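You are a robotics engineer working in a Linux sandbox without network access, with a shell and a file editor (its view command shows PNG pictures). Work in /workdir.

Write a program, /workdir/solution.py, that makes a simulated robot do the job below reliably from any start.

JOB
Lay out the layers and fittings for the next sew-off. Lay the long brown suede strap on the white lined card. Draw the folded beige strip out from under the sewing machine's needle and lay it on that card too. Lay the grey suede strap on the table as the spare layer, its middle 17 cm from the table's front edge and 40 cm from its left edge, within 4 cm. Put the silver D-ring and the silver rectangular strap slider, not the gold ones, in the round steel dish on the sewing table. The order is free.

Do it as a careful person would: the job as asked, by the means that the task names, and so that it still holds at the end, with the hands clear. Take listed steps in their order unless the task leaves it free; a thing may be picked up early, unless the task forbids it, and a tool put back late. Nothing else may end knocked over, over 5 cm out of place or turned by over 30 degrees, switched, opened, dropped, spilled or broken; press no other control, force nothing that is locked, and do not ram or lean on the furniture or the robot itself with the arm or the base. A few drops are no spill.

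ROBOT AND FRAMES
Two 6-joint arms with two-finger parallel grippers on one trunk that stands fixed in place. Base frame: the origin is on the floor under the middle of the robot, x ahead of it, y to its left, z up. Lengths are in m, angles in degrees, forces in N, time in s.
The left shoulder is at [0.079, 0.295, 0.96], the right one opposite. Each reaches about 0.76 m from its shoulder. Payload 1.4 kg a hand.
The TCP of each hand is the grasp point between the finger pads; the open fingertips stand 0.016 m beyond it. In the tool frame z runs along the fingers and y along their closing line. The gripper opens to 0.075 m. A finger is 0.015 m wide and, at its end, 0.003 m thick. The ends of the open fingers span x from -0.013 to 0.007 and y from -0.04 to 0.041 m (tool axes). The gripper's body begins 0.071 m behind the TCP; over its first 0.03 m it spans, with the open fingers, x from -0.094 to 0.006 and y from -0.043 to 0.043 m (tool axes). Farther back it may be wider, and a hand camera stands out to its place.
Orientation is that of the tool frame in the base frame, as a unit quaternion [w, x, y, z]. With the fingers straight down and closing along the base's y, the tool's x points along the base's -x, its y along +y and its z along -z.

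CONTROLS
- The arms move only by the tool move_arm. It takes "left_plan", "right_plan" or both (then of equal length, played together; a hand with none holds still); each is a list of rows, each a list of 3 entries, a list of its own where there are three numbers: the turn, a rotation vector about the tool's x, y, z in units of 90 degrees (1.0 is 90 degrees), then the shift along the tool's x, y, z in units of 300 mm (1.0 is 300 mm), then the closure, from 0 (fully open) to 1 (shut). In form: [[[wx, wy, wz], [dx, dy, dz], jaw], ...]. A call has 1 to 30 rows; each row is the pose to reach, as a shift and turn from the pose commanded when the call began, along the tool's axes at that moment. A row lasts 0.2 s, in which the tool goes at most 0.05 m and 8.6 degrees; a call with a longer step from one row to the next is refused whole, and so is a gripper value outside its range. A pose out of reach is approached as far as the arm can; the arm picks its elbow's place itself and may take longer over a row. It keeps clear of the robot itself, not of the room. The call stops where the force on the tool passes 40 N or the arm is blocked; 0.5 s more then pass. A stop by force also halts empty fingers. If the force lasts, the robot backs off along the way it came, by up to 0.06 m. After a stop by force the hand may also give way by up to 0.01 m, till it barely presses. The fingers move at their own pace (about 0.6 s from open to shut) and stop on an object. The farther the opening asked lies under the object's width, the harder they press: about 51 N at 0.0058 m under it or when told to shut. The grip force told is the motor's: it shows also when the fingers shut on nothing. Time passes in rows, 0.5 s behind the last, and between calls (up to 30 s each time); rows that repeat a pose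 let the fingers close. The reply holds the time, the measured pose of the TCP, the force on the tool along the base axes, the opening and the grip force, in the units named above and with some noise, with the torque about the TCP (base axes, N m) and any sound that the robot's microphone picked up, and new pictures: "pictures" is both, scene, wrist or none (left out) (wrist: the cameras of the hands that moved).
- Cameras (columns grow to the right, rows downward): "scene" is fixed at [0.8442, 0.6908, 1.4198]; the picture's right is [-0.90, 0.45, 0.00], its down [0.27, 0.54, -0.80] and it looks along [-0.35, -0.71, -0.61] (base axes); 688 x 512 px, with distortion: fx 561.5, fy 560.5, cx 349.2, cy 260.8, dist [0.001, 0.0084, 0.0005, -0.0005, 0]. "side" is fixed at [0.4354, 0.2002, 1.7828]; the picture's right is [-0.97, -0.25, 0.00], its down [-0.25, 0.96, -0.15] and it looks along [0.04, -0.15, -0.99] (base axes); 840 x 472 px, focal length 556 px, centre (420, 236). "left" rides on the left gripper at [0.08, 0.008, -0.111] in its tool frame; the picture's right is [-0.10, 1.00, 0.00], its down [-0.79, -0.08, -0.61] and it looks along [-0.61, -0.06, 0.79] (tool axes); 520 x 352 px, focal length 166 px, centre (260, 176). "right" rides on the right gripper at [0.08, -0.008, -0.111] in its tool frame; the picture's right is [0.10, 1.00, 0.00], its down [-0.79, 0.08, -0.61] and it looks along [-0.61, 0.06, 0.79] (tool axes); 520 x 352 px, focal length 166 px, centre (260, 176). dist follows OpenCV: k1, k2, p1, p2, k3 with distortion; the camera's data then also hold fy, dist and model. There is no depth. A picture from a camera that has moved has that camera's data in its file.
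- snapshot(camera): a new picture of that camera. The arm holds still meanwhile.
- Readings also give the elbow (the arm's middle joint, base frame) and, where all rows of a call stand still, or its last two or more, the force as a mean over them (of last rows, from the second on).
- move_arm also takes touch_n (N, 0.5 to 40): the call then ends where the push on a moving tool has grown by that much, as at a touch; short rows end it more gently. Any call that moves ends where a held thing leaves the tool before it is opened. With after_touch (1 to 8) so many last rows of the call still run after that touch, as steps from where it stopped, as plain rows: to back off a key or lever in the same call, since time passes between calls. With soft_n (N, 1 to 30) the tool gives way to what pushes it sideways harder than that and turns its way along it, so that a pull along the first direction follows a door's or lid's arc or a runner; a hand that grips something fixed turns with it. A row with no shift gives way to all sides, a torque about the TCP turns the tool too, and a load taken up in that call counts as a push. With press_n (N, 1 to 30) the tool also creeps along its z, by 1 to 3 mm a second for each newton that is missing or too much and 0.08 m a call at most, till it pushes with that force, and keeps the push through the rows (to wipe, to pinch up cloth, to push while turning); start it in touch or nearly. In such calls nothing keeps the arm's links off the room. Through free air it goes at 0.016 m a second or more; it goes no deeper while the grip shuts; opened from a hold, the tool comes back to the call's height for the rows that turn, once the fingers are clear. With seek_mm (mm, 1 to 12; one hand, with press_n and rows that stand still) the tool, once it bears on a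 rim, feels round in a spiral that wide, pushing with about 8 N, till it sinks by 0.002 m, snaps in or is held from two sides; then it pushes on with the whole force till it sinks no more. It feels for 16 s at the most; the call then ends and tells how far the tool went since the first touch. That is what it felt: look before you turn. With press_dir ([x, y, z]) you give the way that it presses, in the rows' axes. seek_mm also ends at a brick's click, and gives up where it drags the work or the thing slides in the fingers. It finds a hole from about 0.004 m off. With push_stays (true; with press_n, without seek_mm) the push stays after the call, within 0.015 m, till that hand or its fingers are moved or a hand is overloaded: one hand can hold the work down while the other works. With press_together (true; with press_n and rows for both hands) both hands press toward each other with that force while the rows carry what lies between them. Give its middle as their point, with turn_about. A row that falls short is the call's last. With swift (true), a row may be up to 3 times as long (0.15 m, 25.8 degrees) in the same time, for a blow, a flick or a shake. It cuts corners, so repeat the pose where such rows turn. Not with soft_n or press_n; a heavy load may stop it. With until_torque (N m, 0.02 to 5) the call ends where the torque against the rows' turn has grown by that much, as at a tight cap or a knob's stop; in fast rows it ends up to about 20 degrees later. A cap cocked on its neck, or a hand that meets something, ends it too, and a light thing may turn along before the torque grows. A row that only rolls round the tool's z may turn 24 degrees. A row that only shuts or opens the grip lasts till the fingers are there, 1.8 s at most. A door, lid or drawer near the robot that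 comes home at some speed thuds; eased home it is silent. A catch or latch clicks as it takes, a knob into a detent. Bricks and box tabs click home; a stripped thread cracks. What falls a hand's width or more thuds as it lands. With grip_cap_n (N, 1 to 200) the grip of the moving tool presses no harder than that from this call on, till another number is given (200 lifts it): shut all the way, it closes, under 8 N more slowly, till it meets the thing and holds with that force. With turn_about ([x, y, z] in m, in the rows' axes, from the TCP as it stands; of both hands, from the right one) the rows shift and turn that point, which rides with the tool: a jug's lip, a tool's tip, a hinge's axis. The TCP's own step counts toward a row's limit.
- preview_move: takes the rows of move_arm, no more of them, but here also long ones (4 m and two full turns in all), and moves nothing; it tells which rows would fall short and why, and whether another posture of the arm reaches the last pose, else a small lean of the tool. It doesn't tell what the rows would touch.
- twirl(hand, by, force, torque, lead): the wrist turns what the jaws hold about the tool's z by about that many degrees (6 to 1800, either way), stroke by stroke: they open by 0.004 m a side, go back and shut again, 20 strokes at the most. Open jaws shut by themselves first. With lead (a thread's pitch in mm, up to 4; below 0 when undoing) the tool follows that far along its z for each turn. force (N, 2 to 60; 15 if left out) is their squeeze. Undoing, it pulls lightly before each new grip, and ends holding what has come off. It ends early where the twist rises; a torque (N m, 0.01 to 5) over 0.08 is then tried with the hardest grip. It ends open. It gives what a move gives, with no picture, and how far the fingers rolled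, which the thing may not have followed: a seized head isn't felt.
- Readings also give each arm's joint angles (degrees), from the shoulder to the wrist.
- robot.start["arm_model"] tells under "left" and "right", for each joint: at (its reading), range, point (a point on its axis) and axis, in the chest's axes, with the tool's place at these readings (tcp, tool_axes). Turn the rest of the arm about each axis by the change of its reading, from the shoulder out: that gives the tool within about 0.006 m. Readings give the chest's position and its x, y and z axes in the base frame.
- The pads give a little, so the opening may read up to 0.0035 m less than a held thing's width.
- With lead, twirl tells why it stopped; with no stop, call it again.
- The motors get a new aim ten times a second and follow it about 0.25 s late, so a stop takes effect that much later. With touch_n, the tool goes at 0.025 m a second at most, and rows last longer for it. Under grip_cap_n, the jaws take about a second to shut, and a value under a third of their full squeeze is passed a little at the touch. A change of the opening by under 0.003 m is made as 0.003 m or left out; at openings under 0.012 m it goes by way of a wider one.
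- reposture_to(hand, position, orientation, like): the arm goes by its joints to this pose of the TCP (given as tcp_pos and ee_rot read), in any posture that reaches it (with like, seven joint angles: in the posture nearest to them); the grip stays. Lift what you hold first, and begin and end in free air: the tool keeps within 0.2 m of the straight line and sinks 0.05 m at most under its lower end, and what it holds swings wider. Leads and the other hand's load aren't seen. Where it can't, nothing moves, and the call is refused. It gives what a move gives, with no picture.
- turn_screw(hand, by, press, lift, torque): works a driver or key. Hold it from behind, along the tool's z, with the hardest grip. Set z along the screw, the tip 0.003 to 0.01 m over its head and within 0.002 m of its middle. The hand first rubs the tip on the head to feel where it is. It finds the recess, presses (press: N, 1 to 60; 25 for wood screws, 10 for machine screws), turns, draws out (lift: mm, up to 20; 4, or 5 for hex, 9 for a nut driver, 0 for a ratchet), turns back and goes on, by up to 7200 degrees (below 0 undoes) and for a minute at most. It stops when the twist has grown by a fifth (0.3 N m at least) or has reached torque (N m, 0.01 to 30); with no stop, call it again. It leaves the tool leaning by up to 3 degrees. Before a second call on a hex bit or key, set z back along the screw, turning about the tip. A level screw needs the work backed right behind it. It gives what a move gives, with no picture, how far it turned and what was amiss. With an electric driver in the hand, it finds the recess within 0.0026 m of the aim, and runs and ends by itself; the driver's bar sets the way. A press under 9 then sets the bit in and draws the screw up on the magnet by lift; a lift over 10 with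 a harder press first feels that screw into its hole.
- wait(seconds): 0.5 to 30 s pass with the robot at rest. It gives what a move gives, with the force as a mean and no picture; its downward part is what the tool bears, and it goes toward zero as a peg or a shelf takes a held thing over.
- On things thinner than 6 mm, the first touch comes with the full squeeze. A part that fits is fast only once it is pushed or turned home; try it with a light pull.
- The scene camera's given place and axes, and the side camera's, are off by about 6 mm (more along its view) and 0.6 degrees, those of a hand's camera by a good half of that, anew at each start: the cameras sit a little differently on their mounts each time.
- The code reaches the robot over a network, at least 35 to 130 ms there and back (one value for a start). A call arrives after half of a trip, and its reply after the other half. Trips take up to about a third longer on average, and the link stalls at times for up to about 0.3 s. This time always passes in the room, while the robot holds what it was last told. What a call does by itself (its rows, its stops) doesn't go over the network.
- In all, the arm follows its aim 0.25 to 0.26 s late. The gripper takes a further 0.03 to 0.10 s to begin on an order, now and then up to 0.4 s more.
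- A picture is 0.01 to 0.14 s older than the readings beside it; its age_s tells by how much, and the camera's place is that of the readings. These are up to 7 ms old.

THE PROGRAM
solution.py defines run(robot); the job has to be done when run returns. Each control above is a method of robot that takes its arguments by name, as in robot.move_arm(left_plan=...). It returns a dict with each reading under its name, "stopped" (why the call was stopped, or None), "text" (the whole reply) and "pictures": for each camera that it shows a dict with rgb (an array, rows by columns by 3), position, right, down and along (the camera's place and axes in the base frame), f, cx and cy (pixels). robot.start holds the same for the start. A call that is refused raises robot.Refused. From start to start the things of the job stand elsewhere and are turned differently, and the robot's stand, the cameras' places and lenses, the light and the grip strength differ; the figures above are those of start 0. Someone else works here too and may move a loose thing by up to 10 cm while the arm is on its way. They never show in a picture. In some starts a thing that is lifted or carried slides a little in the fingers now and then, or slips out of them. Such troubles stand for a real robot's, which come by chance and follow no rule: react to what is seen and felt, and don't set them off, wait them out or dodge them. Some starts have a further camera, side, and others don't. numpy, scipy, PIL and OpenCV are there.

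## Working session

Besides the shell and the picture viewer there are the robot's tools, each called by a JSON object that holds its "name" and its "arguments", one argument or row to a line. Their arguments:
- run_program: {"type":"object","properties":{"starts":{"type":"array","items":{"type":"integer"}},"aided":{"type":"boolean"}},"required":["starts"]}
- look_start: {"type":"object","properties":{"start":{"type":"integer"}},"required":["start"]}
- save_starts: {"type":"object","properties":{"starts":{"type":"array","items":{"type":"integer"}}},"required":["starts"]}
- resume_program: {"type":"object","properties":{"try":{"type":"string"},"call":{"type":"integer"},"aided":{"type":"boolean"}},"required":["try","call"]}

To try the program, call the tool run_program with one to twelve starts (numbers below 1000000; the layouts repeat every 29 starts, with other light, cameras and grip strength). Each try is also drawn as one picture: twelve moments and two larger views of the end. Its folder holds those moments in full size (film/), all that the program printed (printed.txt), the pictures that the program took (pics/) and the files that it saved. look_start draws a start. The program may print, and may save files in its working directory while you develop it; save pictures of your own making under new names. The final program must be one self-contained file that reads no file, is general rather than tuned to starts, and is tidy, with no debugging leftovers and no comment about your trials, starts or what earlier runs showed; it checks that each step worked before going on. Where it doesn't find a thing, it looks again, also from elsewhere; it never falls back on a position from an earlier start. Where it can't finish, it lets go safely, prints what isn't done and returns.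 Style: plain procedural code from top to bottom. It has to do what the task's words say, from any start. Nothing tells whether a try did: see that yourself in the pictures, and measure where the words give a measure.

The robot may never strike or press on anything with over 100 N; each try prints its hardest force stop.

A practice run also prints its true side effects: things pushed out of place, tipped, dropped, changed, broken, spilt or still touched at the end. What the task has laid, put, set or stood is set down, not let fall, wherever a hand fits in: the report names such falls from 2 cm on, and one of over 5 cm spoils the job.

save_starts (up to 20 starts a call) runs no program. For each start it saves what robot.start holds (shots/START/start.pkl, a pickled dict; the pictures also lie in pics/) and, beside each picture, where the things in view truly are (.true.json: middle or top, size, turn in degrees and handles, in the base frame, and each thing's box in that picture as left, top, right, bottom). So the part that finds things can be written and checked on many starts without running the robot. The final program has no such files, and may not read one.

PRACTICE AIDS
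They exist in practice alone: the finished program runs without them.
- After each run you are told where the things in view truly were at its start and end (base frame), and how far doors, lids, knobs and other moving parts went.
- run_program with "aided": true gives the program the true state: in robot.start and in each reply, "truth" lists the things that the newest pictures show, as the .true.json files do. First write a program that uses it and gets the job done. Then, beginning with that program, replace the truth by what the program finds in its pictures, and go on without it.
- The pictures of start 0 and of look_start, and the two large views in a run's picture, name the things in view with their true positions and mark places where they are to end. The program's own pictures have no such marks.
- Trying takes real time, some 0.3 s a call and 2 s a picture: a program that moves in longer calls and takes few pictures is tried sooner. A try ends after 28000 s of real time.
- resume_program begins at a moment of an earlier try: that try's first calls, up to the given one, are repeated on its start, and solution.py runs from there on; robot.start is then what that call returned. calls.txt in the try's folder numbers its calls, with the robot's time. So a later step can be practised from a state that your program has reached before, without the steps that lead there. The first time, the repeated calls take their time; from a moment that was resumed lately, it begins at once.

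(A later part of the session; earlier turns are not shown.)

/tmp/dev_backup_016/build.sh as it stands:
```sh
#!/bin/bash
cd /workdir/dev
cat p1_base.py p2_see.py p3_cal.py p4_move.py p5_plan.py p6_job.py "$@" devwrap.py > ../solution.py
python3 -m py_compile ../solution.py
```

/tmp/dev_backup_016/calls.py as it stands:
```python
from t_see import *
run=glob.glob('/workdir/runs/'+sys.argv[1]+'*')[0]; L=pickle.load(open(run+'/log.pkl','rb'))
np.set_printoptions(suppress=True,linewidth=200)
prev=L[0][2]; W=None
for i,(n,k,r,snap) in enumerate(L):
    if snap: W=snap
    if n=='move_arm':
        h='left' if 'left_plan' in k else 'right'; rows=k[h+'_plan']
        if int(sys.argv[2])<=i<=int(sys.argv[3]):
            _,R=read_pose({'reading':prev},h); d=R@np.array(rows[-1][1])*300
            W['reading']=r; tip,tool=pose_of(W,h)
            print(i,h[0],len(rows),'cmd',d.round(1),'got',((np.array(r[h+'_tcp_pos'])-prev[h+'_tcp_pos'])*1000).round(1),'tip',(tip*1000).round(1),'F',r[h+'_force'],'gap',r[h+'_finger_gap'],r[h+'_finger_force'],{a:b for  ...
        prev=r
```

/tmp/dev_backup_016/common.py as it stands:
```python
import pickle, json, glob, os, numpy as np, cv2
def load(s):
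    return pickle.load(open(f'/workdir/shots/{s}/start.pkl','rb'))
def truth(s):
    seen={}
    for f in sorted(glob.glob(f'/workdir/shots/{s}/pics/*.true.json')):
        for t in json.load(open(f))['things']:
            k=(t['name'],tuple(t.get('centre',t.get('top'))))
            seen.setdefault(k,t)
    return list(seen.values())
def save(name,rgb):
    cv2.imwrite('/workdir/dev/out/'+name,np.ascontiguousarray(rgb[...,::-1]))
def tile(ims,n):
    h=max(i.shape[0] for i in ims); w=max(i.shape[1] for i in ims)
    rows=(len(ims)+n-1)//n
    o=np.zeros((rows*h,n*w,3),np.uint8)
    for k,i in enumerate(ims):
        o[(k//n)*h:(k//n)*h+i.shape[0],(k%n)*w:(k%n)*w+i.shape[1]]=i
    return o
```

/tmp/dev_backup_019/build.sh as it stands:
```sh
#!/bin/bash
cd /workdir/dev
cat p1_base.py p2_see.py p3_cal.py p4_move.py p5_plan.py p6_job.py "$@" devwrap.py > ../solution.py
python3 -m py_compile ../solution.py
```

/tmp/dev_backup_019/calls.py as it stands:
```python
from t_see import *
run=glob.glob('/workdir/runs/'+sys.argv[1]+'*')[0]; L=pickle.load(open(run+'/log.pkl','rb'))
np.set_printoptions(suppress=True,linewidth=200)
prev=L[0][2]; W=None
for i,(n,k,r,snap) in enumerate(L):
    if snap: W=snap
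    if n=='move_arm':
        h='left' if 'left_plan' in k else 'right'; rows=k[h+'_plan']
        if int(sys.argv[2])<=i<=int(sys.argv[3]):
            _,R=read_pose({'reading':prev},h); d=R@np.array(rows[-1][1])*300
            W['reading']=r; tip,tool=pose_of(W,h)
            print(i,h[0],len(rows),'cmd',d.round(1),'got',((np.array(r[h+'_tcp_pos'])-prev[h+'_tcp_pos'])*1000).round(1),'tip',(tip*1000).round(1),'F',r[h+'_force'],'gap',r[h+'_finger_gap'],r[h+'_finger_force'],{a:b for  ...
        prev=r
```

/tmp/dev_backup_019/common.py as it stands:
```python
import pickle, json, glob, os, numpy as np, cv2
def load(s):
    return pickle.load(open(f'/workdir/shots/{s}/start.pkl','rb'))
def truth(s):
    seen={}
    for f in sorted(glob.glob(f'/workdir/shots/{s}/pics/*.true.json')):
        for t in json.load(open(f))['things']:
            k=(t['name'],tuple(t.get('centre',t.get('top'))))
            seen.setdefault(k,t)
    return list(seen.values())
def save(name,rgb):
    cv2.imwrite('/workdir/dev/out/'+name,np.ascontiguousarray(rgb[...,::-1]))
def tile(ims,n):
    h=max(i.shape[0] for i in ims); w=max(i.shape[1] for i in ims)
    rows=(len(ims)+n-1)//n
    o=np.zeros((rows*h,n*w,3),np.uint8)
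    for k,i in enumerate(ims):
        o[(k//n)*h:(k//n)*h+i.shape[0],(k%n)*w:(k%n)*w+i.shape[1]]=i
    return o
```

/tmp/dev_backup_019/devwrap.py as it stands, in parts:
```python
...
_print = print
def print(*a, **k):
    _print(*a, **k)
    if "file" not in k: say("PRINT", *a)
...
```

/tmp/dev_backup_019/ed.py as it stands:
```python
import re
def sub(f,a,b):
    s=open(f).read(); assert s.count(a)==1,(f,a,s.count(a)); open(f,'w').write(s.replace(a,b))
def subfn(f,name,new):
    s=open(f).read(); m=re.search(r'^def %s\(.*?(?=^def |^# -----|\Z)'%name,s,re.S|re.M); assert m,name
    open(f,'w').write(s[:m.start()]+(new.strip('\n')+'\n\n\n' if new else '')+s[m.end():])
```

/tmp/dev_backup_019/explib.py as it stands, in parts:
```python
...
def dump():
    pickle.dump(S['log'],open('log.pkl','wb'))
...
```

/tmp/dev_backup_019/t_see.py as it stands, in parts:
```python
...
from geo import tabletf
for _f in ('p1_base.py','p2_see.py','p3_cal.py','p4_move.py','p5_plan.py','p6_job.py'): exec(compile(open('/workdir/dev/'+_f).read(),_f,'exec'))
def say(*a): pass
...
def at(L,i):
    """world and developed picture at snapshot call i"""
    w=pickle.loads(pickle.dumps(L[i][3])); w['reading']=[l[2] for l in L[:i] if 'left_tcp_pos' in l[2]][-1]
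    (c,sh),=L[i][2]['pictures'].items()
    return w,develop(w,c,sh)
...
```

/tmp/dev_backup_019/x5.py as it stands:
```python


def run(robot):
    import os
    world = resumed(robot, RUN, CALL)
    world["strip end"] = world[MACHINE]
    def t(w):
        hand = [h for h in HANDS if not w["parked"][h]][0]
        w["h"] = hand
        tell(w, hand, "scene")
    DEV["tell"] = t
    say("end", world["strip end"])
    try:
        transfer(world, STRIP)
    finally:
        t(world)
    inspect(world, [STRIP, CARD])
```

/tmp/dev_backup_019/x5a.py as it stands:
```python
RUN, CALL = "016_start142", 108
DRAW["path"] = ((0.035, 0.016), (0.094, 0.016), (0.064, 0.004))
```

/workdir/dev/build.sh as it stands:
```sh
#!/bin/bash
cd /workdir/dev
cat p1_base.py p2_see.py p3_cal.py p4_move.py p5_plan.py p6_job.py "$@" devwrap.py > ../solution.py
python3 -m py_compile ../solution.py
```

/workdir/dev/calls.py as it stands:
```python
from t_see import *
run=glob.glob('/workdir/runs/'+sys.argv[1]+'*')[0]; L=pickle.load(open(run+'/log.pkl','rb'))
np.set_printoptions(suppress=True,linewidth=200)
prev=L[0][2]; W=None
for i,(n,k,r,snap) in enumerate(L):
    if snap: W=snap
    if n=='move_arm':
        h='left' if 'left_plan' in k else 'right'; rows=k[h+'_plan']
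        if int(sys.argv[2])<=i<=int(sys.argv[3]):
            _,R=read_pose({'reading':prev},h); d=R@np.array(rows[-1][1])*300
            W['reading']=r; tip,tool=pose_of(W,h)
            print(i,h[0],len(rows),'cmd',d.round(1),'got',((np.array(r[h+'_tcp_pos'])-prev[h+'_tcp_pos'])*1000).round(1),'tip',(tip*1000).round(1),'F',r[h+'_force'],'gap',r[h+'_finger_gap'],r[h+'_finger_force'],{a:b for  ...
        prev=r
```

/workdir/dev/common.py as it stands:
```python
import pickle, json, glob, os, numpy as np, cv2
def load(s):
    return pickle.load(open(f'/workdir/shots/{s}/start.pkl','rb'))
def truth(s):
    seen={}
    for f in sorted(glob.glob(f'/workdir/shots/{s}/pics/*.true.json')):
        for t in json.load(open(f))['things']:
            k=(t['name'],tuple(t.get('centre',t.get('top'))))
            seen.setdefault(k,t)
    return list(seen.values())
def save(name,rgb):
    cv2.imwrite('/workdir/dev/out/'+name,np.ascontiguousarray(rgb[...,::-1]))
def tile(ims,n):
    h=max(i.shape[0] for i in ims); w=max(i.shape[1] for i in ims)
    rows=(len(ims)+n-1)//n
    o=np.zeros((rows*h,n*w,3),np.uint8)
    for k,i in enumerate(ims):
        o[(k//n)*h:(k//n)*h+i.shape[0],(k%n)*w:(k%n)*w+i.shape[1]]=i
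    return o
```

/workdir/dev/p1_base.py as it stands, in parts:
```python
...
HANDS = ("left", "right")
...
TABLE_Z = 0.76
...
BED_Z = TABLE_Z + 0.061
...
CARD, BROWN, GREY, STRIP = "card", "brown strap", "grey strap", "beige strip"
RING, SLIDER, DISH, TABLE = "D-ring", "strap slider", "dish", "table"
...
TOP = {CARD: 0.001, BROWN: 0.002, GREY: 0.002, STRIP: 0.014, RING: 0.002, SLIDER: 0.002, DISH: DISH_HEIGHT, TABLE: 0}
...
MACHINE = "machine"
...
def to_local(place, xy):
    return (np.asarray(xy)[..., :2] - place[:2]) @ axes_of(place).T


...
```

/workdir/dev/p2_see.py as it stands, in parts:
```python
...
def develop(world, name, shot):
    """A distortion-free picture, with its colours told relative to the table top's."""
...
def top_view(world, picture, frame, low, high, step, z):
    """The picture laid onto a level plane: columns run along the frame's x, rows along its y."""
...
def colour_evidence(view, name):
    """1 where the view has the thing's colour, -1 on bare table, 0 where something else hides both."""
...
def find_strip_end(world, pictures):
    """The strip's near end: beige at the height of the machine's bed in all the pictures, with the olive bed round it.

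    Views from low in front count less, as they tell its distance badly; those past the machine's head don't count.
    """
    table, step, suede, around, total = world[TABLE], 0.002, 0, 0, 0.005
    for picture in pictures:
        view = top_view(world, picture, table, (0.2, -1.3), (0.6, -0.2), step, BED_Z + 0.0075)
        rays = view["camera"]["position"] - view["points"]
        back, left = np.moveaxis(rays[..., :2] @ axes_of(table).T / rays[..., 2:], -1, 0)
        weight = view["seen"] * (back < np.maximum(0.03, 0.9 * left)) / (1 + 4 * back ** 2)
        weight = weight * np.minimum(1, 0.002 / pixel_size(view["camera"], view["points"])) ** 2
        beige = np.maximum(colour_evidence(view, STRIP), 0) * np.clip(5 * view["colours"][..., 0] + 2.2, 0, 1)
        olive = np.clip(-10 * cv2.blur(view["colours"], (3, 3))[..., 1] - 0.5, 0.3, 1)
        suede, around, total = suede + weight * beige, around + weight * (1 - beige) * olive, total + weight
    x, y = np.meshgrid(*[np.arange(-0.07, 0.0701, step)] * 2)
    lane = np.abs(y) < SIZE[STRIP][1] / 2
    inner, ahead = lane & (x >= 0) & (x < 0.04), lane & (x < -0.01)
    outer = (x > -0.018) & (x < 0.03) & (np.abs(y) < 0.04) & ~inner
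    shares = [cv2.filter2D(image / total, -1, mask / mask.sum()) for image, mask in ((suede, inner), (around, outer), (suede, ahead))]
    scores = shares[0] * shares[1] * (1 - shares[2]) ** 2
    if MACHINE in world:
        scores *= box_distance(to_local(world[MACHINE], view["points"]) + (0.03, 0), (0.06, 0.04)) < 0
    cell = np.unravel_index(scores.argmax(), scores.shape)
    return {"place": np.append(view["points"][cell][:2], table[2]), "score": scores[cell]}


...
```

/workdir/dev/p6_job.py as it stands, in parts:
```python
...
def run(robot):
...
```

View /workdir/dev/out/a.png

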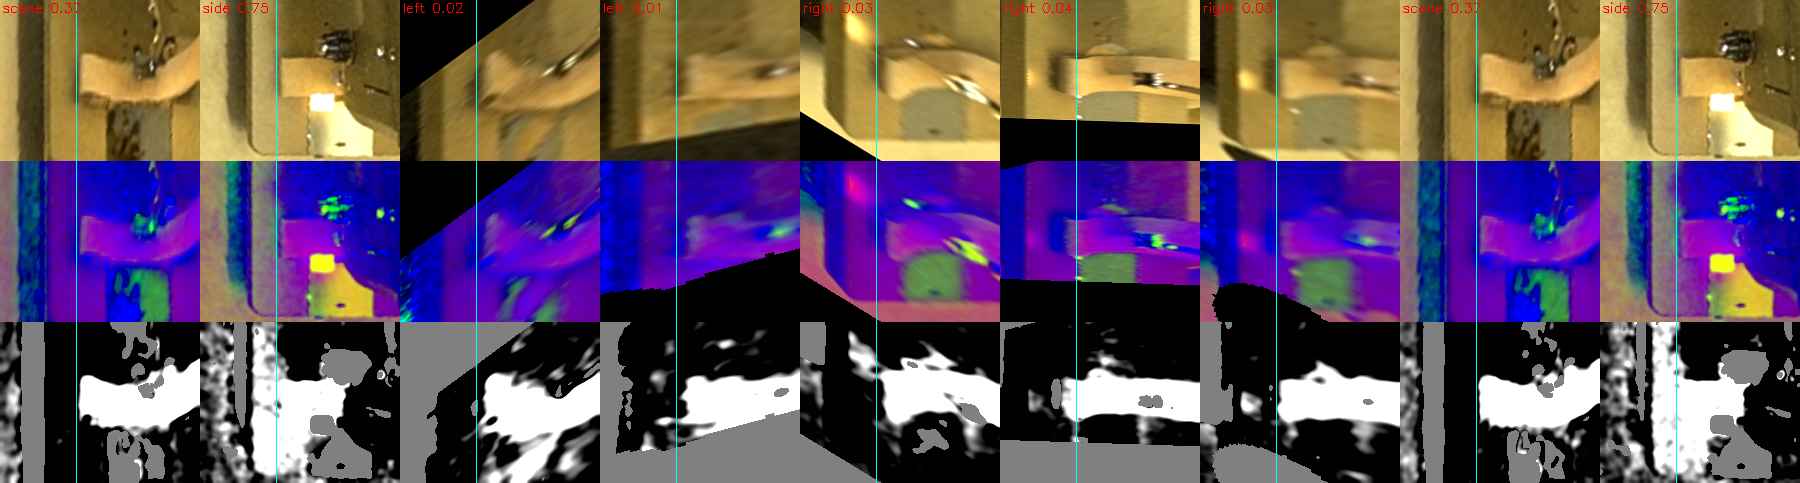

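```bash
cd /workdir/dev; cat > t_end9.py <<'EOF'
from t_see import *
import multiprocessing as mp
def one(run):
    cv2.setNumThreads(1)
    L=pickle.load(open(run+'/log.pkl','rb')); idx=[k for k,l in enumerate(L) if l[0]=='snapshot']
    try: n=[j for j,i in enumerate(idx) if 'offcuts' in L[i][3]][0]
    except IndexError: return None
    if n<8: return None
    w,_=at(L,idx[n]); w.pop(MACHINE,0); w0=dict(w); w0['reading']=L[0][2]
    P=[develop(w0,c,s) for c,s in L[0][2]['pictures'].items()]+[at(L,i)[1] for i in idx[:n]]
    o=run[14:].ljust(13)
    for c in ('scene','side'):
        p=[p for p in P if p['name']==c]
        if p:
            v=top_view(w,p[-1],w[TABLE],(0.28,-0.74),(0.48,-0.58),0.001,BED_Z+0.0075)
            o+=' %s %s %s'%(c,(v['colours'][68:84,86:100].mean((0,1))*100).round().astype(int),(v['colours'][70:90,58:68].mean((0,1))*100).round().astype(int))
    pickle.dump((w,P),open('/tmp/end_%s.pkl'%run[14:],'wb'))
    return o
if __name__=='__main__':
    for o in mp.Pool(2).map(one,sorted(sum([glob.glob('/workdir/runs/'+a+'*') for a in sys.argv[1:]],[]))):
        if o: print(o)
EOF
python3 t_end9.py 011 014 016 019 023; du -sh /tmp/end_* | head -2; df -h /tmp | tail -1
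```

```text
011_start60   scene [ -3 -17   9] [-30 -28   7] side [ -5 -18   8] [-36 -29   8]
011_start62   scene [  0 -14   9] [-31 -28   7] side [ -7 -19  10] [-41 -30   8]
011_start64   scene [ -3 -19  11] [-32 -24   6] side [ -6 -22  12] [-41 -32   7]
011_start65   scene [ -1 -17   8] [-30 -28   7] side [  8 -22   9] [-21 -17   6]
011_start71   scene [ -7 -15   8] [-37 -29   8] side [ -8 -19   9] [-38 -26   7]
011_start75   scene [ -9 -15   8] [-41 -29   8] side [  0 -18   9] [-31 -22   7]
014_start104  scene [ -3 -14   8] [-34 -28   8] side [ -6 -17   9] [-23  -5   3]
014_start89   scene [ -5 -19  11] [-41 -31   9] side [ -4 -20  11] [-42 -31   8]
014_start91   scene [ -6 -19  11] [-32 -30   8] side [ -6 -20  10] [-35 -22   7]
014_start92   scene [ -3 -17  11] [-34 -31   8] side [ -4 -16  11] [-29 -21   7]
014_start93   scene [ -7 -17  10] [-33 -21   5] side [ -9 -21  11] [-38 -23   5]
014_start94   scene [ -2 -19   9] [-34 -30   8] side [  3 -18   9] [-16  -4   3]
016_start120  scene [ -4 -18  11] [-31 -24   7] side [ -1 -18  10] [-30 -22   8]
016_start123  scene [ -1 -19   9] [-25 -29   8] side [ -1 -21   9] [-20  -5   4]
016_start124  scene [ -3 -20  12] [-32 -28   7] side [ -9 -20  13] [-40 -30   8]
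016_start126  scene [-35 -22   4] [14 21 -4] side [ -4 -17   9] [-20  -3   3]
016_start128  scene [ -2 -21  14] [-43 -29   8] side [ -3 -23  14] [-24 -10   6]
016_start132  scene [ -3 -16   9] [-34 -30   5] side [  2 -17   9] [-20 -10   4]
016_start133  scene [ -2 -20  12] [-30 -30   9] side [ -1 -21  12] [-27 -21   8]
016_start135  scene [ -3 -20  10] [-36 -31   9] side [ -5 -22  11] [-38 -28   8]
016_start142  scene [ -7 -19  10] [-36 -30   7] side [ -4 -19  10] [-33 -20   6]
016_start144  scene [  2 -17  10] [-28 -22   7] side [ -6 -21  12] [-41 -29   7]
019_start147  scene [ -5 -17  11] [-36 -30   8] side [ -3 -20  11] [-33 -23   7]
019_start149  scene [ -6 -18  10] [-33 -29   8] side [ -3 -17   9] [-32 -24   7]
019_start152  scene [ -3 -20  10] [-30 -25   8] side [  4 -20  10] [-12  -1   3]
019_start155  scene [ -3 -18  10] [-33 -30   6] side [ -5 -20  11] [-42 -31   7]
019_start158  scene [-45 -77  17] [ -79 -133   24] side [  4 -21  10] [-26 -15   7]
019_start159  scene [ -4 -20  13] [-37 -29   9] side [  2 -19  12] [-31 -26   9]
019_start162  scene [  0 -18  12] [-31 -29   8] side [  0 -20  11] [-32 -21   7]
019_start166  scene [-56 -29   6] [-25 -23   4] side [ -6 -20   9] [-43 -30   8]
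019_start171  scene [ -2 -15   8] [-32 -30   6] side [ -4 -17   9] [-32 -18   4]
019_start173  scene [ -6 -17  10] [-36 -30   7] side [ -7 -21  11] [-16   4   2]
023_start174  scene [ -4 -19  13] [-34 -31   8] side [ -9 -22  13] [-42 -28   8]
023_start178  scene [ -5 -18  10] [-33 -30   9] side [ -9 -21  11] [-38 -31   9]
023_start180  scene [ -8 -17  10] [-35 -30   6] side [ -7 -20  10] [-10   6   1]
023_start183  scene [ -5 -19  12] [-36 -31   6] side [ -3 -22  13] [-12   4   2]
023_start187  scene [ -3 -18   9] [-33 -33   8] side [ -4 -18   9] [-33 -28   8]
023_start191  scene [ -5 -17  10] [-35 -29   7] side [  0 -18  10] [-32 -27   8]
023_start193  scene [ -6 -21  11] [-34 -30   8] side [ -8 -24  11] [-36 -22   8]
023_start198  scene [ -5 -17  11] [-40 -29   7] side [ -1 -20  11] [-12   4   2]
46M	/tmp/end_011_start60.pkl
46M	/tmp/end_011_start62.pkl
/dev/vda        252G  8.9G   73G  11% /
```

```bash
cd /workdir/dev; python3 - <<'EOF'
from ed import *
sub('p2_see.py','''        beige = np.maximum(colour_evidence(view, STRIP), 0) * np.clip(5 * view["colours"][..., 0] + 2.2, 0, 1)
        olive = np.clip(-10 * cv2.blur(view["colours"], (3, 3))[..., 1] - 0.5, 0.3, 1)
''','''        bright, blue = view["colours"][..., 0], cv2.blur(view["colours"], (3, 3))[..., 1]
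        beige = np.maximum(colour_evidence(view, STRIP), 0) * np.clip(5 * bright + 2.2, 0, 1) * np.clip(-25 * blue - 1.5, 0, 1)
        olive = np.clip(-10 * blue - 0.5, 0.3, 1)
''')
sub('p2_see.py','''    Views from low in front count less, as they tell its distance badly; those past the machine's head don't count.
''','''    Glare on the bed is told from the strip by being bluer. Views from low in front count less, as they tell
    the end's distance badly; those past the machine's head don't count.
''')
EOF
cat > t_end10.py <<'EOF'
from t_see import *
import multiprocessing as mp
def one(f):
    cv2.setNumThreads(1)
    w,P=pickle.load(open(f,'rb'))
    o=[]
    for Q in (P,[p for p in P if p['name']!='side'],[p for p in P if p['name']!='scene'],[p for p in P if p['name'] in HANDS]):
        r=find_strip_end(w,Q); o.append('%3d %3d %.2f'%(*((to_local(w[TABLE],r['place'])*1000).round().astype(int)-[356,-660])[:2],r['score']))
    return f[9:-4].ljust(13)+' '+' | '.join(o)
if __name__=='__main__':
    for o in mp.Pool(2).map(one,sorted(glob.glob('/tmp/end_*.pkl'))): print(o)
EOF
python3 t_end10.py
```

```text
011_start60     8  -6 0.85 |   8  -8 0.85 |   8  -6 0.82 |   8  -6 0.54
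011_start62     8  -6 0.85 |   8  -6 0.83 |   8  -4 0.87 |   8  -4 0.60
011_start64     6  -4 0.86 |   6  -4 0.82 |   6  -4 0.85 |   0  -6 0.50
011_start65     4  -8 0.65 |   4  -6 0.75 |   4 -10 0.57 |   2  -6 0.67
011_start71     8  -6 0.83 |   8  -8 0.79 |   8  -6 0.85 |   8  -4 0.56
011_start75     8  -4 0.79 |   8  -6 0.75 |   8  -4 0.78 |   8  -4 0.54
014_start104    8  -6 0.76 |   6  -6 0.77 |   8  -6 0.72 |  10  -6 0.49
014_start89     8  -4 0.84 |   6  -8 0.77 |   8  -4 0.88 |   8  -6 0.56
014_start91     6  -2 0.85 |   4  -4 0.83 |   6   0 0.85 |   4   2 0.62
014_start92     6  -8 0.66 |   6 -10 0.87 |   6  -6 0.50 |   4  -8 0.55
014_start93     8   0 0.81 |   8   0 0.78 |   6  -2 0.82 |  -2  -2 0.52
014_start94     6  -6 0.74 |   4  -6 0.75 |   6  -6 0.70 |   0  -2 0.73
016_start120    6  -2 0.84 |   6  -4 0.85 |   8  -2 0.82 |   8  -2 0.62
016_start123    2   0 0.61 |   2   0 0.81 |   2   0 0.44 |  -2   4 0.53
016_start124    8  -4 0.88 |   6  -4 0.87 |   8  -4 0.88 |   4  -6 0.58
016_start126    6  -6 0.52 |   4  -6 0.44 |   6  -6 0.52 |   4  -6 0.44
016_start128    6  -2 0.48 |   4  -2 0.78 | -20  34 0.47 |   8  -2 0.51
016_start132    8  -4 0.63 |   8  -4 0.80 |   8  -4 0.41 |   6  -4 0.44
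016_start133    6  -2 0.76 |   6  -4 0.85 |   6  -2 0.63 |   4   0 0.59
016_start135    6  -8 0.85 |   6  -6 0.76 |   6  -8 0.90 |   6  -8 0.58
016_start142    6  -2 0.79 |   6  -4 0.82 |   6  -2 0.73 |   6   0 0.60
016_start144    6  -6 0.81 |   6  -6 0.77 |   6  -6 0.86 |   8  -8 0.57
019_start147    6  -4 0.86 |   6  -6 0.84 |   8  -4 0.87 |   6  -2 0.57
019_start149    6  -4 0.84 |   6  -4 0.85 |   6  -2 0.81 |   6  -2 0.60
019_start152    6  -2 0.63 |   4   0 0.83 |   8  -2 0.49 |   2   2 0.64
019_start155    6  -6 0.82 |   6  -6 0.80 |   6  -4 0.82 |   0  -8 0.52
019_start158    6  -6 0.65 |   8  -6 0.61 |   6  -6 0.65 |   8  -6 0.61
019_start159    6  -4 0.76 |   6  -4 0.82 |   6  -4 0.66 |   4  -6 0.48
019_start162    6  -4 0.88 |   6  -4 0.91 |   6  -4 0.78 |   6  -2 0.60
019_start166    6  -6 0.78 |   2  -8 0.56 |   6  -6 0.78 |   2  -8 0.56
019_start171    6  -4 0.64 |   6  -4 0.67 |   6  -6 0.59 |   4  -4 0.42
019_start173    6  -6 0.74 |   6  -4 0.80 |   8  -6 0.65 |  10  -6 0.60
023_start174    6  -4 0.85 |   6  -6 0.84 |   8  -2 0.86 |   2  -4 0.52
023_start178    8  -4 0.88 |   8  -6 0.86 |   8  -2 0.90 |  10  -2 0.60
023_start180    8  -2 0.60 |   8  -2 0.77 |   8  -2 0.47 |   0  -4 0.50
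023_start183    6  -4 0.63 |   6  -4 0.78 |   8  -4 0.48 |   6   0 0.55
023_start187    8  -2 0.76 |   8  -2 0.80 |   6  -2 0.69 |   8  -2 0.54
023_start191    8  -4 0.90 |   8  -4 0.90 |   8  -4 0.85 |   8  -2 0.58
023_start193    4   2 0.87 |   4   0 0.85 |   4   2 0.85 |   4   2 0.60
023_start198    8  -2 0.54 |   6  -2 0.74 |   8  -2 0.42 |   4  -2 0.51
```

```bash
cd /workdir/dev; cat > t_col.py <<'EOF'
from t_see import *
# colours of strip and brown in pictures, using truth of aided runs
for run in sorted(glob.glob('/workdir/runs/023*')):
    L=pickle.load(open(run+'/log.pkl','rb')); idx=[k for k,l in enumerate(L) if l[0]=='snapshot']
    o=[]
    for i in idx[-3:]+([277,282] if '198' in run else []):
        w,p=at(L,i)
        for n in (STRIP,BROWN):
            if n in w:
                v=top_view(w,p,w[n],(-0.04,-0.01),(0.04,0.01),0.002,TABLE_Z+TOP[n])
                if v['seen'].mean()>0.8: o.append('%s %s %s'%(p['name'][:2],n[:2],(np.median(v['colours'][v['seen']],0)*100).round().astype(int)))
    print(run[-3:],' '.join(o))
EOF
python3 t_col.py
```

```text
174 sc be [-3 -4  5] sc br [-79 -40  34] sc be [-3 -4  5] sc br [-79 -39  34] ri be [ 0 -4  5] ri br [-80 -43  35]
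178 sc be [-12  -4   4] sc br [-76 -39  35] sc be [-10  -6   4] sc br [-77 -39  35] ri be [-7 -5  5] ri br [-78 -36  34]
180 sc be [-8 -4  4] sc br [-78 -41  33] sc be [-8 -4  4] sc br [-78 -40  33] ri be [-76 -46  29] ri br [-79 -48  35]
183 sc be [-8 -4  5] sc br [-81 -41  34] sc be [-7 -4  5] sc br [-81 -40  33] ri be [-31  -6   6] ri br [-79 -43  35]
187 sc be [-7 -5  4] sc br [-74 -42  36] sc be [-6 -5  4] sc br [-75 -43  36] ri be [-73 -34  30] ri br [-71 -38  34]
191 sc be [-9 -5  5] sc br [-79 -43  35] sc be [-10  -5   5] sc br [-79 -43  35]
193 sc be [-33  -4   6] sc br [-76 -38  34] sc be [-11  -4   4] sc br [-76 -37  34] ri be [-23   1   4] ri br [-161   -4   12]
198 le br [-74 -40  33] sc be [-2 -1  3] sc br [-76 -37  33]
```

```bash
cd /workdir/dev; python3 calls.py 023_start183 38 56 | cut -c1-230; grep -n -B8 -A12 STOP ../runs/023_start183/say.txt | cut -c1-150
```

```text
39 r 2 cmd [ -1.   -0.3 -14.8] got [  1.8   2.6 -11.6] tip [345.1 -47.  804.1] F [-0.1, -0.1, 2.1] gap 0.075 0.0 {} 
40 r 2 cmd [0. 0. 0.] got [-0.2  0.  -0.1] tip [344.8 -47.7 803.6] F [-0.9, 0.6, 1.4] gap 0.0469 0.0 {'grip_cap_n': 200} 
41 r 4 cmd [  0.3   0.2 -25.7] got [  0.1   1.5 -24.1] tip [344.9 -45.8 779.4] F [0.4, -0.4, 1.4] gap 0.0469 0.0 {} 
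42 r 1 cmd [-2.9 -0.  -5.2] got [-3.2 -0.4 -6.2] tip [341.3 -46.  773. ] F [-5.0, -3.2, 2.1] gap 0.0469 0.1 {} 
43 r 1 cmd [ 0.5  0.1 -4.9] got [ 0.7  0.3 -3.6] tip [342.6 -45.9 769.6] F [0.0, 0.0, 1.7] gap 0.0469 0.0 {} 
44 r 1 cmd [-0.7 -0.  -4.9] got [-1.7 -0.9 -5.7] tip [340.5 -46.4 763.7] F [-1.1, -1.5, 1.5] gap 0.0469 0.0 {} 
45 r 1 cmd [ 1.2  0.4 -5. ] got [-0.3  0.8 -0.8] tip [340.1 -46.2 762.6] F [1.6, -0.9, 4.0] gap 0.0467 0.1 {} 
46 r 1 cmd [ 1.5  0.2 -5. ] got [ 0.  -0.1 -0.2] tip [339.8 -46.4 762. ] F [-1.2, -2.1, 7.8] gap 0.0467 0.0 {} 
47 r 2 cmd [0. 0. 0.] got [1.  0.4 1. ] tip [341.4 -45.6 763.2] F [-1.0, -0.9, 0.4] gap 0.0 0.0 {'grip_cap_n': 200} stopped in row 2 (right hand): the force on the tool passed its limit 
49 r 2 cmd [0. 0. 0.] got [ 0.1 -0.1  0. ] tip [341.4 -45.6 763.2] F [-0.9, -0.4, -0.1] gap 0.0299 0.0 {'grip_cap_n': 200} 
50 r 7 cmd [-4.5  0.9 58.6] got [-7.4 -2.4 50.7] tip [333.3 -48.1 814.4] F [0.0, -0.9, -2.6] gap 0.0299 0.0 {} 
51 r 3 cmd [23.7 -0.2 21.6] got [25.5  3.4 29.6] tip [357.1 -45.4 843.2] F [-6.8, -4.0, -1.2] gap 0.0299 0.1 {} 
52 r 2 cmd [0. 0. 0.] got [0.8 0.7 0.1] tip [358.1 -44.7 843.3] F [-2.2, -0.7, 0.9] gap 0.075 0.1 {'grip_cap_n': 200} 
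55 r 10 cmd [-4.9 11.  -0.2] got [-4.1  9.2  1.7] tip [353.3 -33.9 845.3] F [-2.9, -1.9, 0.5] gap 0.075 0.0 {} 
1-36 miss 0.47
2-36 strip end [0.6366 0.0022 0.0039] 0.4470079561069466 [ 0.362 -0.664]
3-36 {'card': array([0.464, 0.035, 0.115]), 'brown strap': array([0.446, 0.262, 0.075]), 'grey strap': array([ 0.425,  0.453, -0.09 ]), 'D-ring': arra
4-36 ===== D-ring
5-36 pinch D-ring right cost 0.0 tilt 5 offset -0.000
6-39   find right D-ring (array([ 0.342, -0.046,  2.936]), 0.87)
7-39 pinch D-ring right cost 0.0 tilt 5 offset -0.000
8-47 touch [-0.0019 -0.0005  0.002 ] 2 0.009
9:48 STOP stopped in row 2 (right hand): the force on the tool passed its limit at 40 N (the readings are from after the stop); the commanded pose is 
10-48 SHORT []
11-48 PRINT Mishap: the right hand was stopped (stopped in row 2 (right hand): the force on the tool passed its limit at 40 N (the readings are from a
12-55   find right D-ring (array([ 0.368, -0.139,  2.91 ]), 0.84)
13-58   find right D-ring (array([ 0.367, -0.137,  2.7  ]), 0.9)
14-61   find right D-ring (array([ 0.368, -0.138,  2.648]), 0.66)
15-61 ===== D-ring
16-61 pinch D-ring right cost 0.0 tilt 5 offset -0.000
17-64   find right D-ring (array([ 0.369, -0.138,  2.596]), 0.92)
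18-64 pinch D-ring right cost 0.0 tilt 5 offset -0.000
19-72 touch [-0.0007  0.0006  0.0026] 2 0.008
20-73 gap 0.0242 52.7 [-0.0007  0.0007  0.0026]
21-75   find side dish (array([ 0.467, -0.259, -0.048]), 0.73)
```

```bash
cd /workdir/dev; cat resume.py x5a.py x5.py; sed -n 40,52p ../runs/023_start183/calls.txt | cut -c1-150; ls ../runs/023_start183 ../runs/023_start183/film
```

```text
def resumed(robot, run, call):
    """dev: the world as it was at a snapshot call of an earlier try"""
    import pickle, glob
    L = pickle.load(open(glob.glob("/workdir/runs/" + run + "*")[0] + "/log.pkl", "rb"))
    world = L[call][3]; world["robot"] = robot; DEV["world"] = world
    world["reading"] = [l[2] for l in L[:call] if "left_tcp_pos" in l[2]][-1]
    return world
def tell(world, *cams):
    for c in cams:
        r = world["robot"].snapshot(camera=c)
    for t in r.get("truth", []):
        if t["name"] in ("folded suede strip",): say("TRUTH", t["centre"], "corners", t["corners"], "top", t["top_z"], "tip", pose_of(world, world.get("h", "right"))[0], gap_of(world, world.get("h", "right")))
RUN, CALL = "019_start149", 104


def run(robot):
    import os
    world = resumed(robot, RUN, CALL)
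    world["strip end"] = world[MACHINE] = world[MACHINE] + 0.0045 * np.append(axes_of(world[MACHINE])[0], 0); world["bed level"] = BED_Z + 0.005
    def t(w):
        hand = [h for h in HANDS if not w["parked"][h]][0]
        w["h"] = hand
        tell(w, hand, "scene")
    DEV["tell"] = t
    say("end", world["strip end"])
    try:
        transfer(world, STRIP)
    finally:
        t(world)
    inspect(world, [STRIP, CARD])
40 114.0 s move_arm
41 115.5 s move_arm
42 116.3 s move_arm
43 117.1 s move_arm
44 118.0 s move_arm
45 118.8 s move_arm
46 119.6 s move_arm
47 120.7 s move_arm
48 122.8 s wait
49 124.1 s move_arm
50 126.1 s move_arm
51 127.6 s move_arm
52 129.0 s move_arm
../runs/023_start183:
calls.txt
film
film.png
log.pkl
pics
printed.txt
say.txt
solution.py

../runs/023_start183/film:
00_0s.png
01_32s.png
02_54s.png
03_70s.png
04_123s.png
05_151s.png
06_187s.png
07_220s.png
08_277s.png
09_315s.png
10_379s.png
11_389s.png
```

```bash
cd /workdir/dev; cat > x6.py <<'EOF'
CAP = 200


def run(robot):
    def show(r):
        for t in r.get("truth", []):
            if t["name"] in ("D-ring",): _print(t["centre"], t.get("yaw"))
    show(robot.snapshot(camera="right"))
    r = robot.move_arm(right_plan=[[[0, 0, 0], [0, 0, 0], 1.0]] * 2, grip_cap_n=CAP)
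    _print(r["right_finger_gap"], r["right_finger_force"], r["stopped"], r["time_s"])
    show(robot.snapshot(camera="right"))
    show(robot.snapshot(camera="scene"))
EOF
./build.sh x6.py
```

```text
(no output)
```

{"name": "resume_program", "arguments": {
  "try": "023_start183",
  "call": 46,
  "aided": true
}}

```text
start 183: the program ran to its end; ended at 121 s after 4 calls; force stops 0; side effects: none; picture: runs/024_start183/film.png
truly, at the start (base frame, m): suede strap middle [0.45, 0.26, 0.761], its own corners [[0.374, 0.277, 0.763], [0.377, 0.232, 0.761], [0.526, 0.243, 0.761], [0.523, 0.288, 0.763]], 100% lying open; job card middle [0.467, 0.034, 0.76], turned 6.0 degrees; folded suede strip middle [0.702, 0.001, 0.83], its own corners [[0.757, 0.019, 0.859], [0.757, -0.018, 0.859], [0.755, -0.019, 0.861], [0.755, 0.019, 0.861]], 45% lying open; suede strap middle [0.43, 0.449, 0.761], its own corners [[0.358, 0.477, 0.763], [0.354, 0.432, 0.761], [0.503, 0.421, 0.761], [0.507, 0.465, 0.763]], 100% lying open; sewing table front top [0.41, -0.1, 0.76], turned -90.0 degrees; D-ring middle [0.345, -0.047, 0.762], turned 158.0 degrees; fittings dish middle [0.469, -0.259, 0.781], turned -143.0 degrees; strap slider middle [0.522, -0.096, 0.762], turned 145.0 degrees; zigzag slider middle [0.651, -0.1, 1.001], slid to 0.0 (shut 0.0, open 0.036); stitch length dial middle [0.652, -0.222, 0.972], turned to 200.0 degrees (shut 0.0, open 250.0); thread tension dial middle [0.66, -0.038, 0.926], turned to -0.0 degrees (shut 0.0, open 240.0); reverse button middle [0.655, -0.222, 0.917], slid to -0.0 (shut 0.0, open 0.007); drop feed knob middle [0.643, -0.205, 0.832], turned to 0.0 degrees (shut 0.0, open 90.0); power switch middle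 [0.655, -0.232, 0.882], slid to 0.02 (shut 0.0, open 0.02); bobbin winder latch middle [0.679, -0.224, 1.051], slid to 0.0 (shut 0.0, open 0.008); doubled suede offcut middle [0.639, 0.199, 0.762], its own corners [[0.685, 0.248, 0.761], [0.704, 0.211, 0.761], [0.699, 0.205, 0.762], [0.68, 0.243, 0.762]], 55% lying open
truly, at the end (base frame, m): suede strap middle [0.45, 0.26, 0.761], its own corners [[0.374, 0.277, 0.763], [0.377, 0.232, 0.761], [0.526, 0.243, 0.761], [0.523, 0.288, 0.763]], 100% lying open; job card middle [0.467, 0.034, 0.76], turned 6.0 degrees; folded suede strip middle [0.702, 0.001, 0.83], its own corners [[0.757, 0.019, 0.859], [0.757, -0.018, 0.859], [0.755, -0.019, 0.861], [0.755, 0.019, 0.861]], 45% lying open; suede strap middle [0.43, 0.449, 0.761], its own corners [[0.358, 0.477, 0.763], [0.354, 0.432, 0.761], [0.503, 0.421, 0.761], [0.507, 0.465, 0.763]], 100% lying open; sewing table front top [0.41, -0.1, 0.76], turned -90.0 degrees; D-ring middle [0.372, -0.138, 0.762], turned 156.0 degrees; fittings dish middle [0.469, -0.259, 0.781], turned -143.0 degrees; strap slider middle [0.522, -0.096, 0.762], turned 145.0 degrees; drop feed knob middle [0.643, -0.205, 0.832], turned to 0.0 degrees (shut 0.0, open 90.0); thread tension dial middle [0.66, -0.038, 0.926], turned to -0.0 degrees (shut 0.0, open 240.0); slide plate middle [0.699, 0.045, 0.821], slid to 0.0 (shut 0.0, open 0.05); needle bar middle [0.7, -0.002, 0.884], slid to -0.0 (shut -0.024, open 0.01); power switch middle [0.655, -0.232, 0.882], slid to 0.02 (shut 0.0, open 0.02); presser foot middle [0.709, 0.002, 0.863], slid to 0.0114 (shut 0.0, open 0.012); presser foot thumb screw middle [0.712, 0.012, 0.86], turned to 0.0 degrees (shut 0.0, open 90.0); doubled suede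 offcut middle [0.639, 0.199, 0.762], its own corners [[0.685, 0.248, 0.761], [0.704, 0.211, 0.761], [0.699, 0.205, 0.762], [0.68, 0.243, 0.762]], 55% lying open
truly, parts that move: zigzag slider slides from 0 (shut) to 36 (open) mm: 0 at the start, 0 to 0 on the way, 0 at the end; stitch length dial turns from 0 (shut) to 250 (open) degrees: 200 at the start, 200 to 200 on the way, 200 at the end; thread tension dial turns from 0 (shut) to 240 (open) degrees: -0 at the start, -0 to -0 on the way, -0 at the end; reverse button slides from 0 (shut) to 7 (open) mm: -0 at the start, -0 to -0 on the way, -0 at the end; drop feed knob turns from 0 (shut) to 90 (open) degrees: 0 at the start, 0 to 0 on the way, 0 at the end; power switch slides from 0 (shut) to 20 (open) mm: 20 at the start, 20 to 20 on the way, 20 at the end; bobbin winder latch slides from 0 (shut) to 8 (open) mm: 0 at the start, 0 to 0 on the way, 0 at the end; foot pressure knob turns from 0 (shut) to 180 (open) degrees: 90 at the start, 90 to 90 on the way, 90 at the end
[0.372, -0.138, 0.762] 156.0
0.0 40.8 None 121.0
[0.372, -0.138, 0.762] 156.0
[0.372, -0.138, 0.762] 156.0
```

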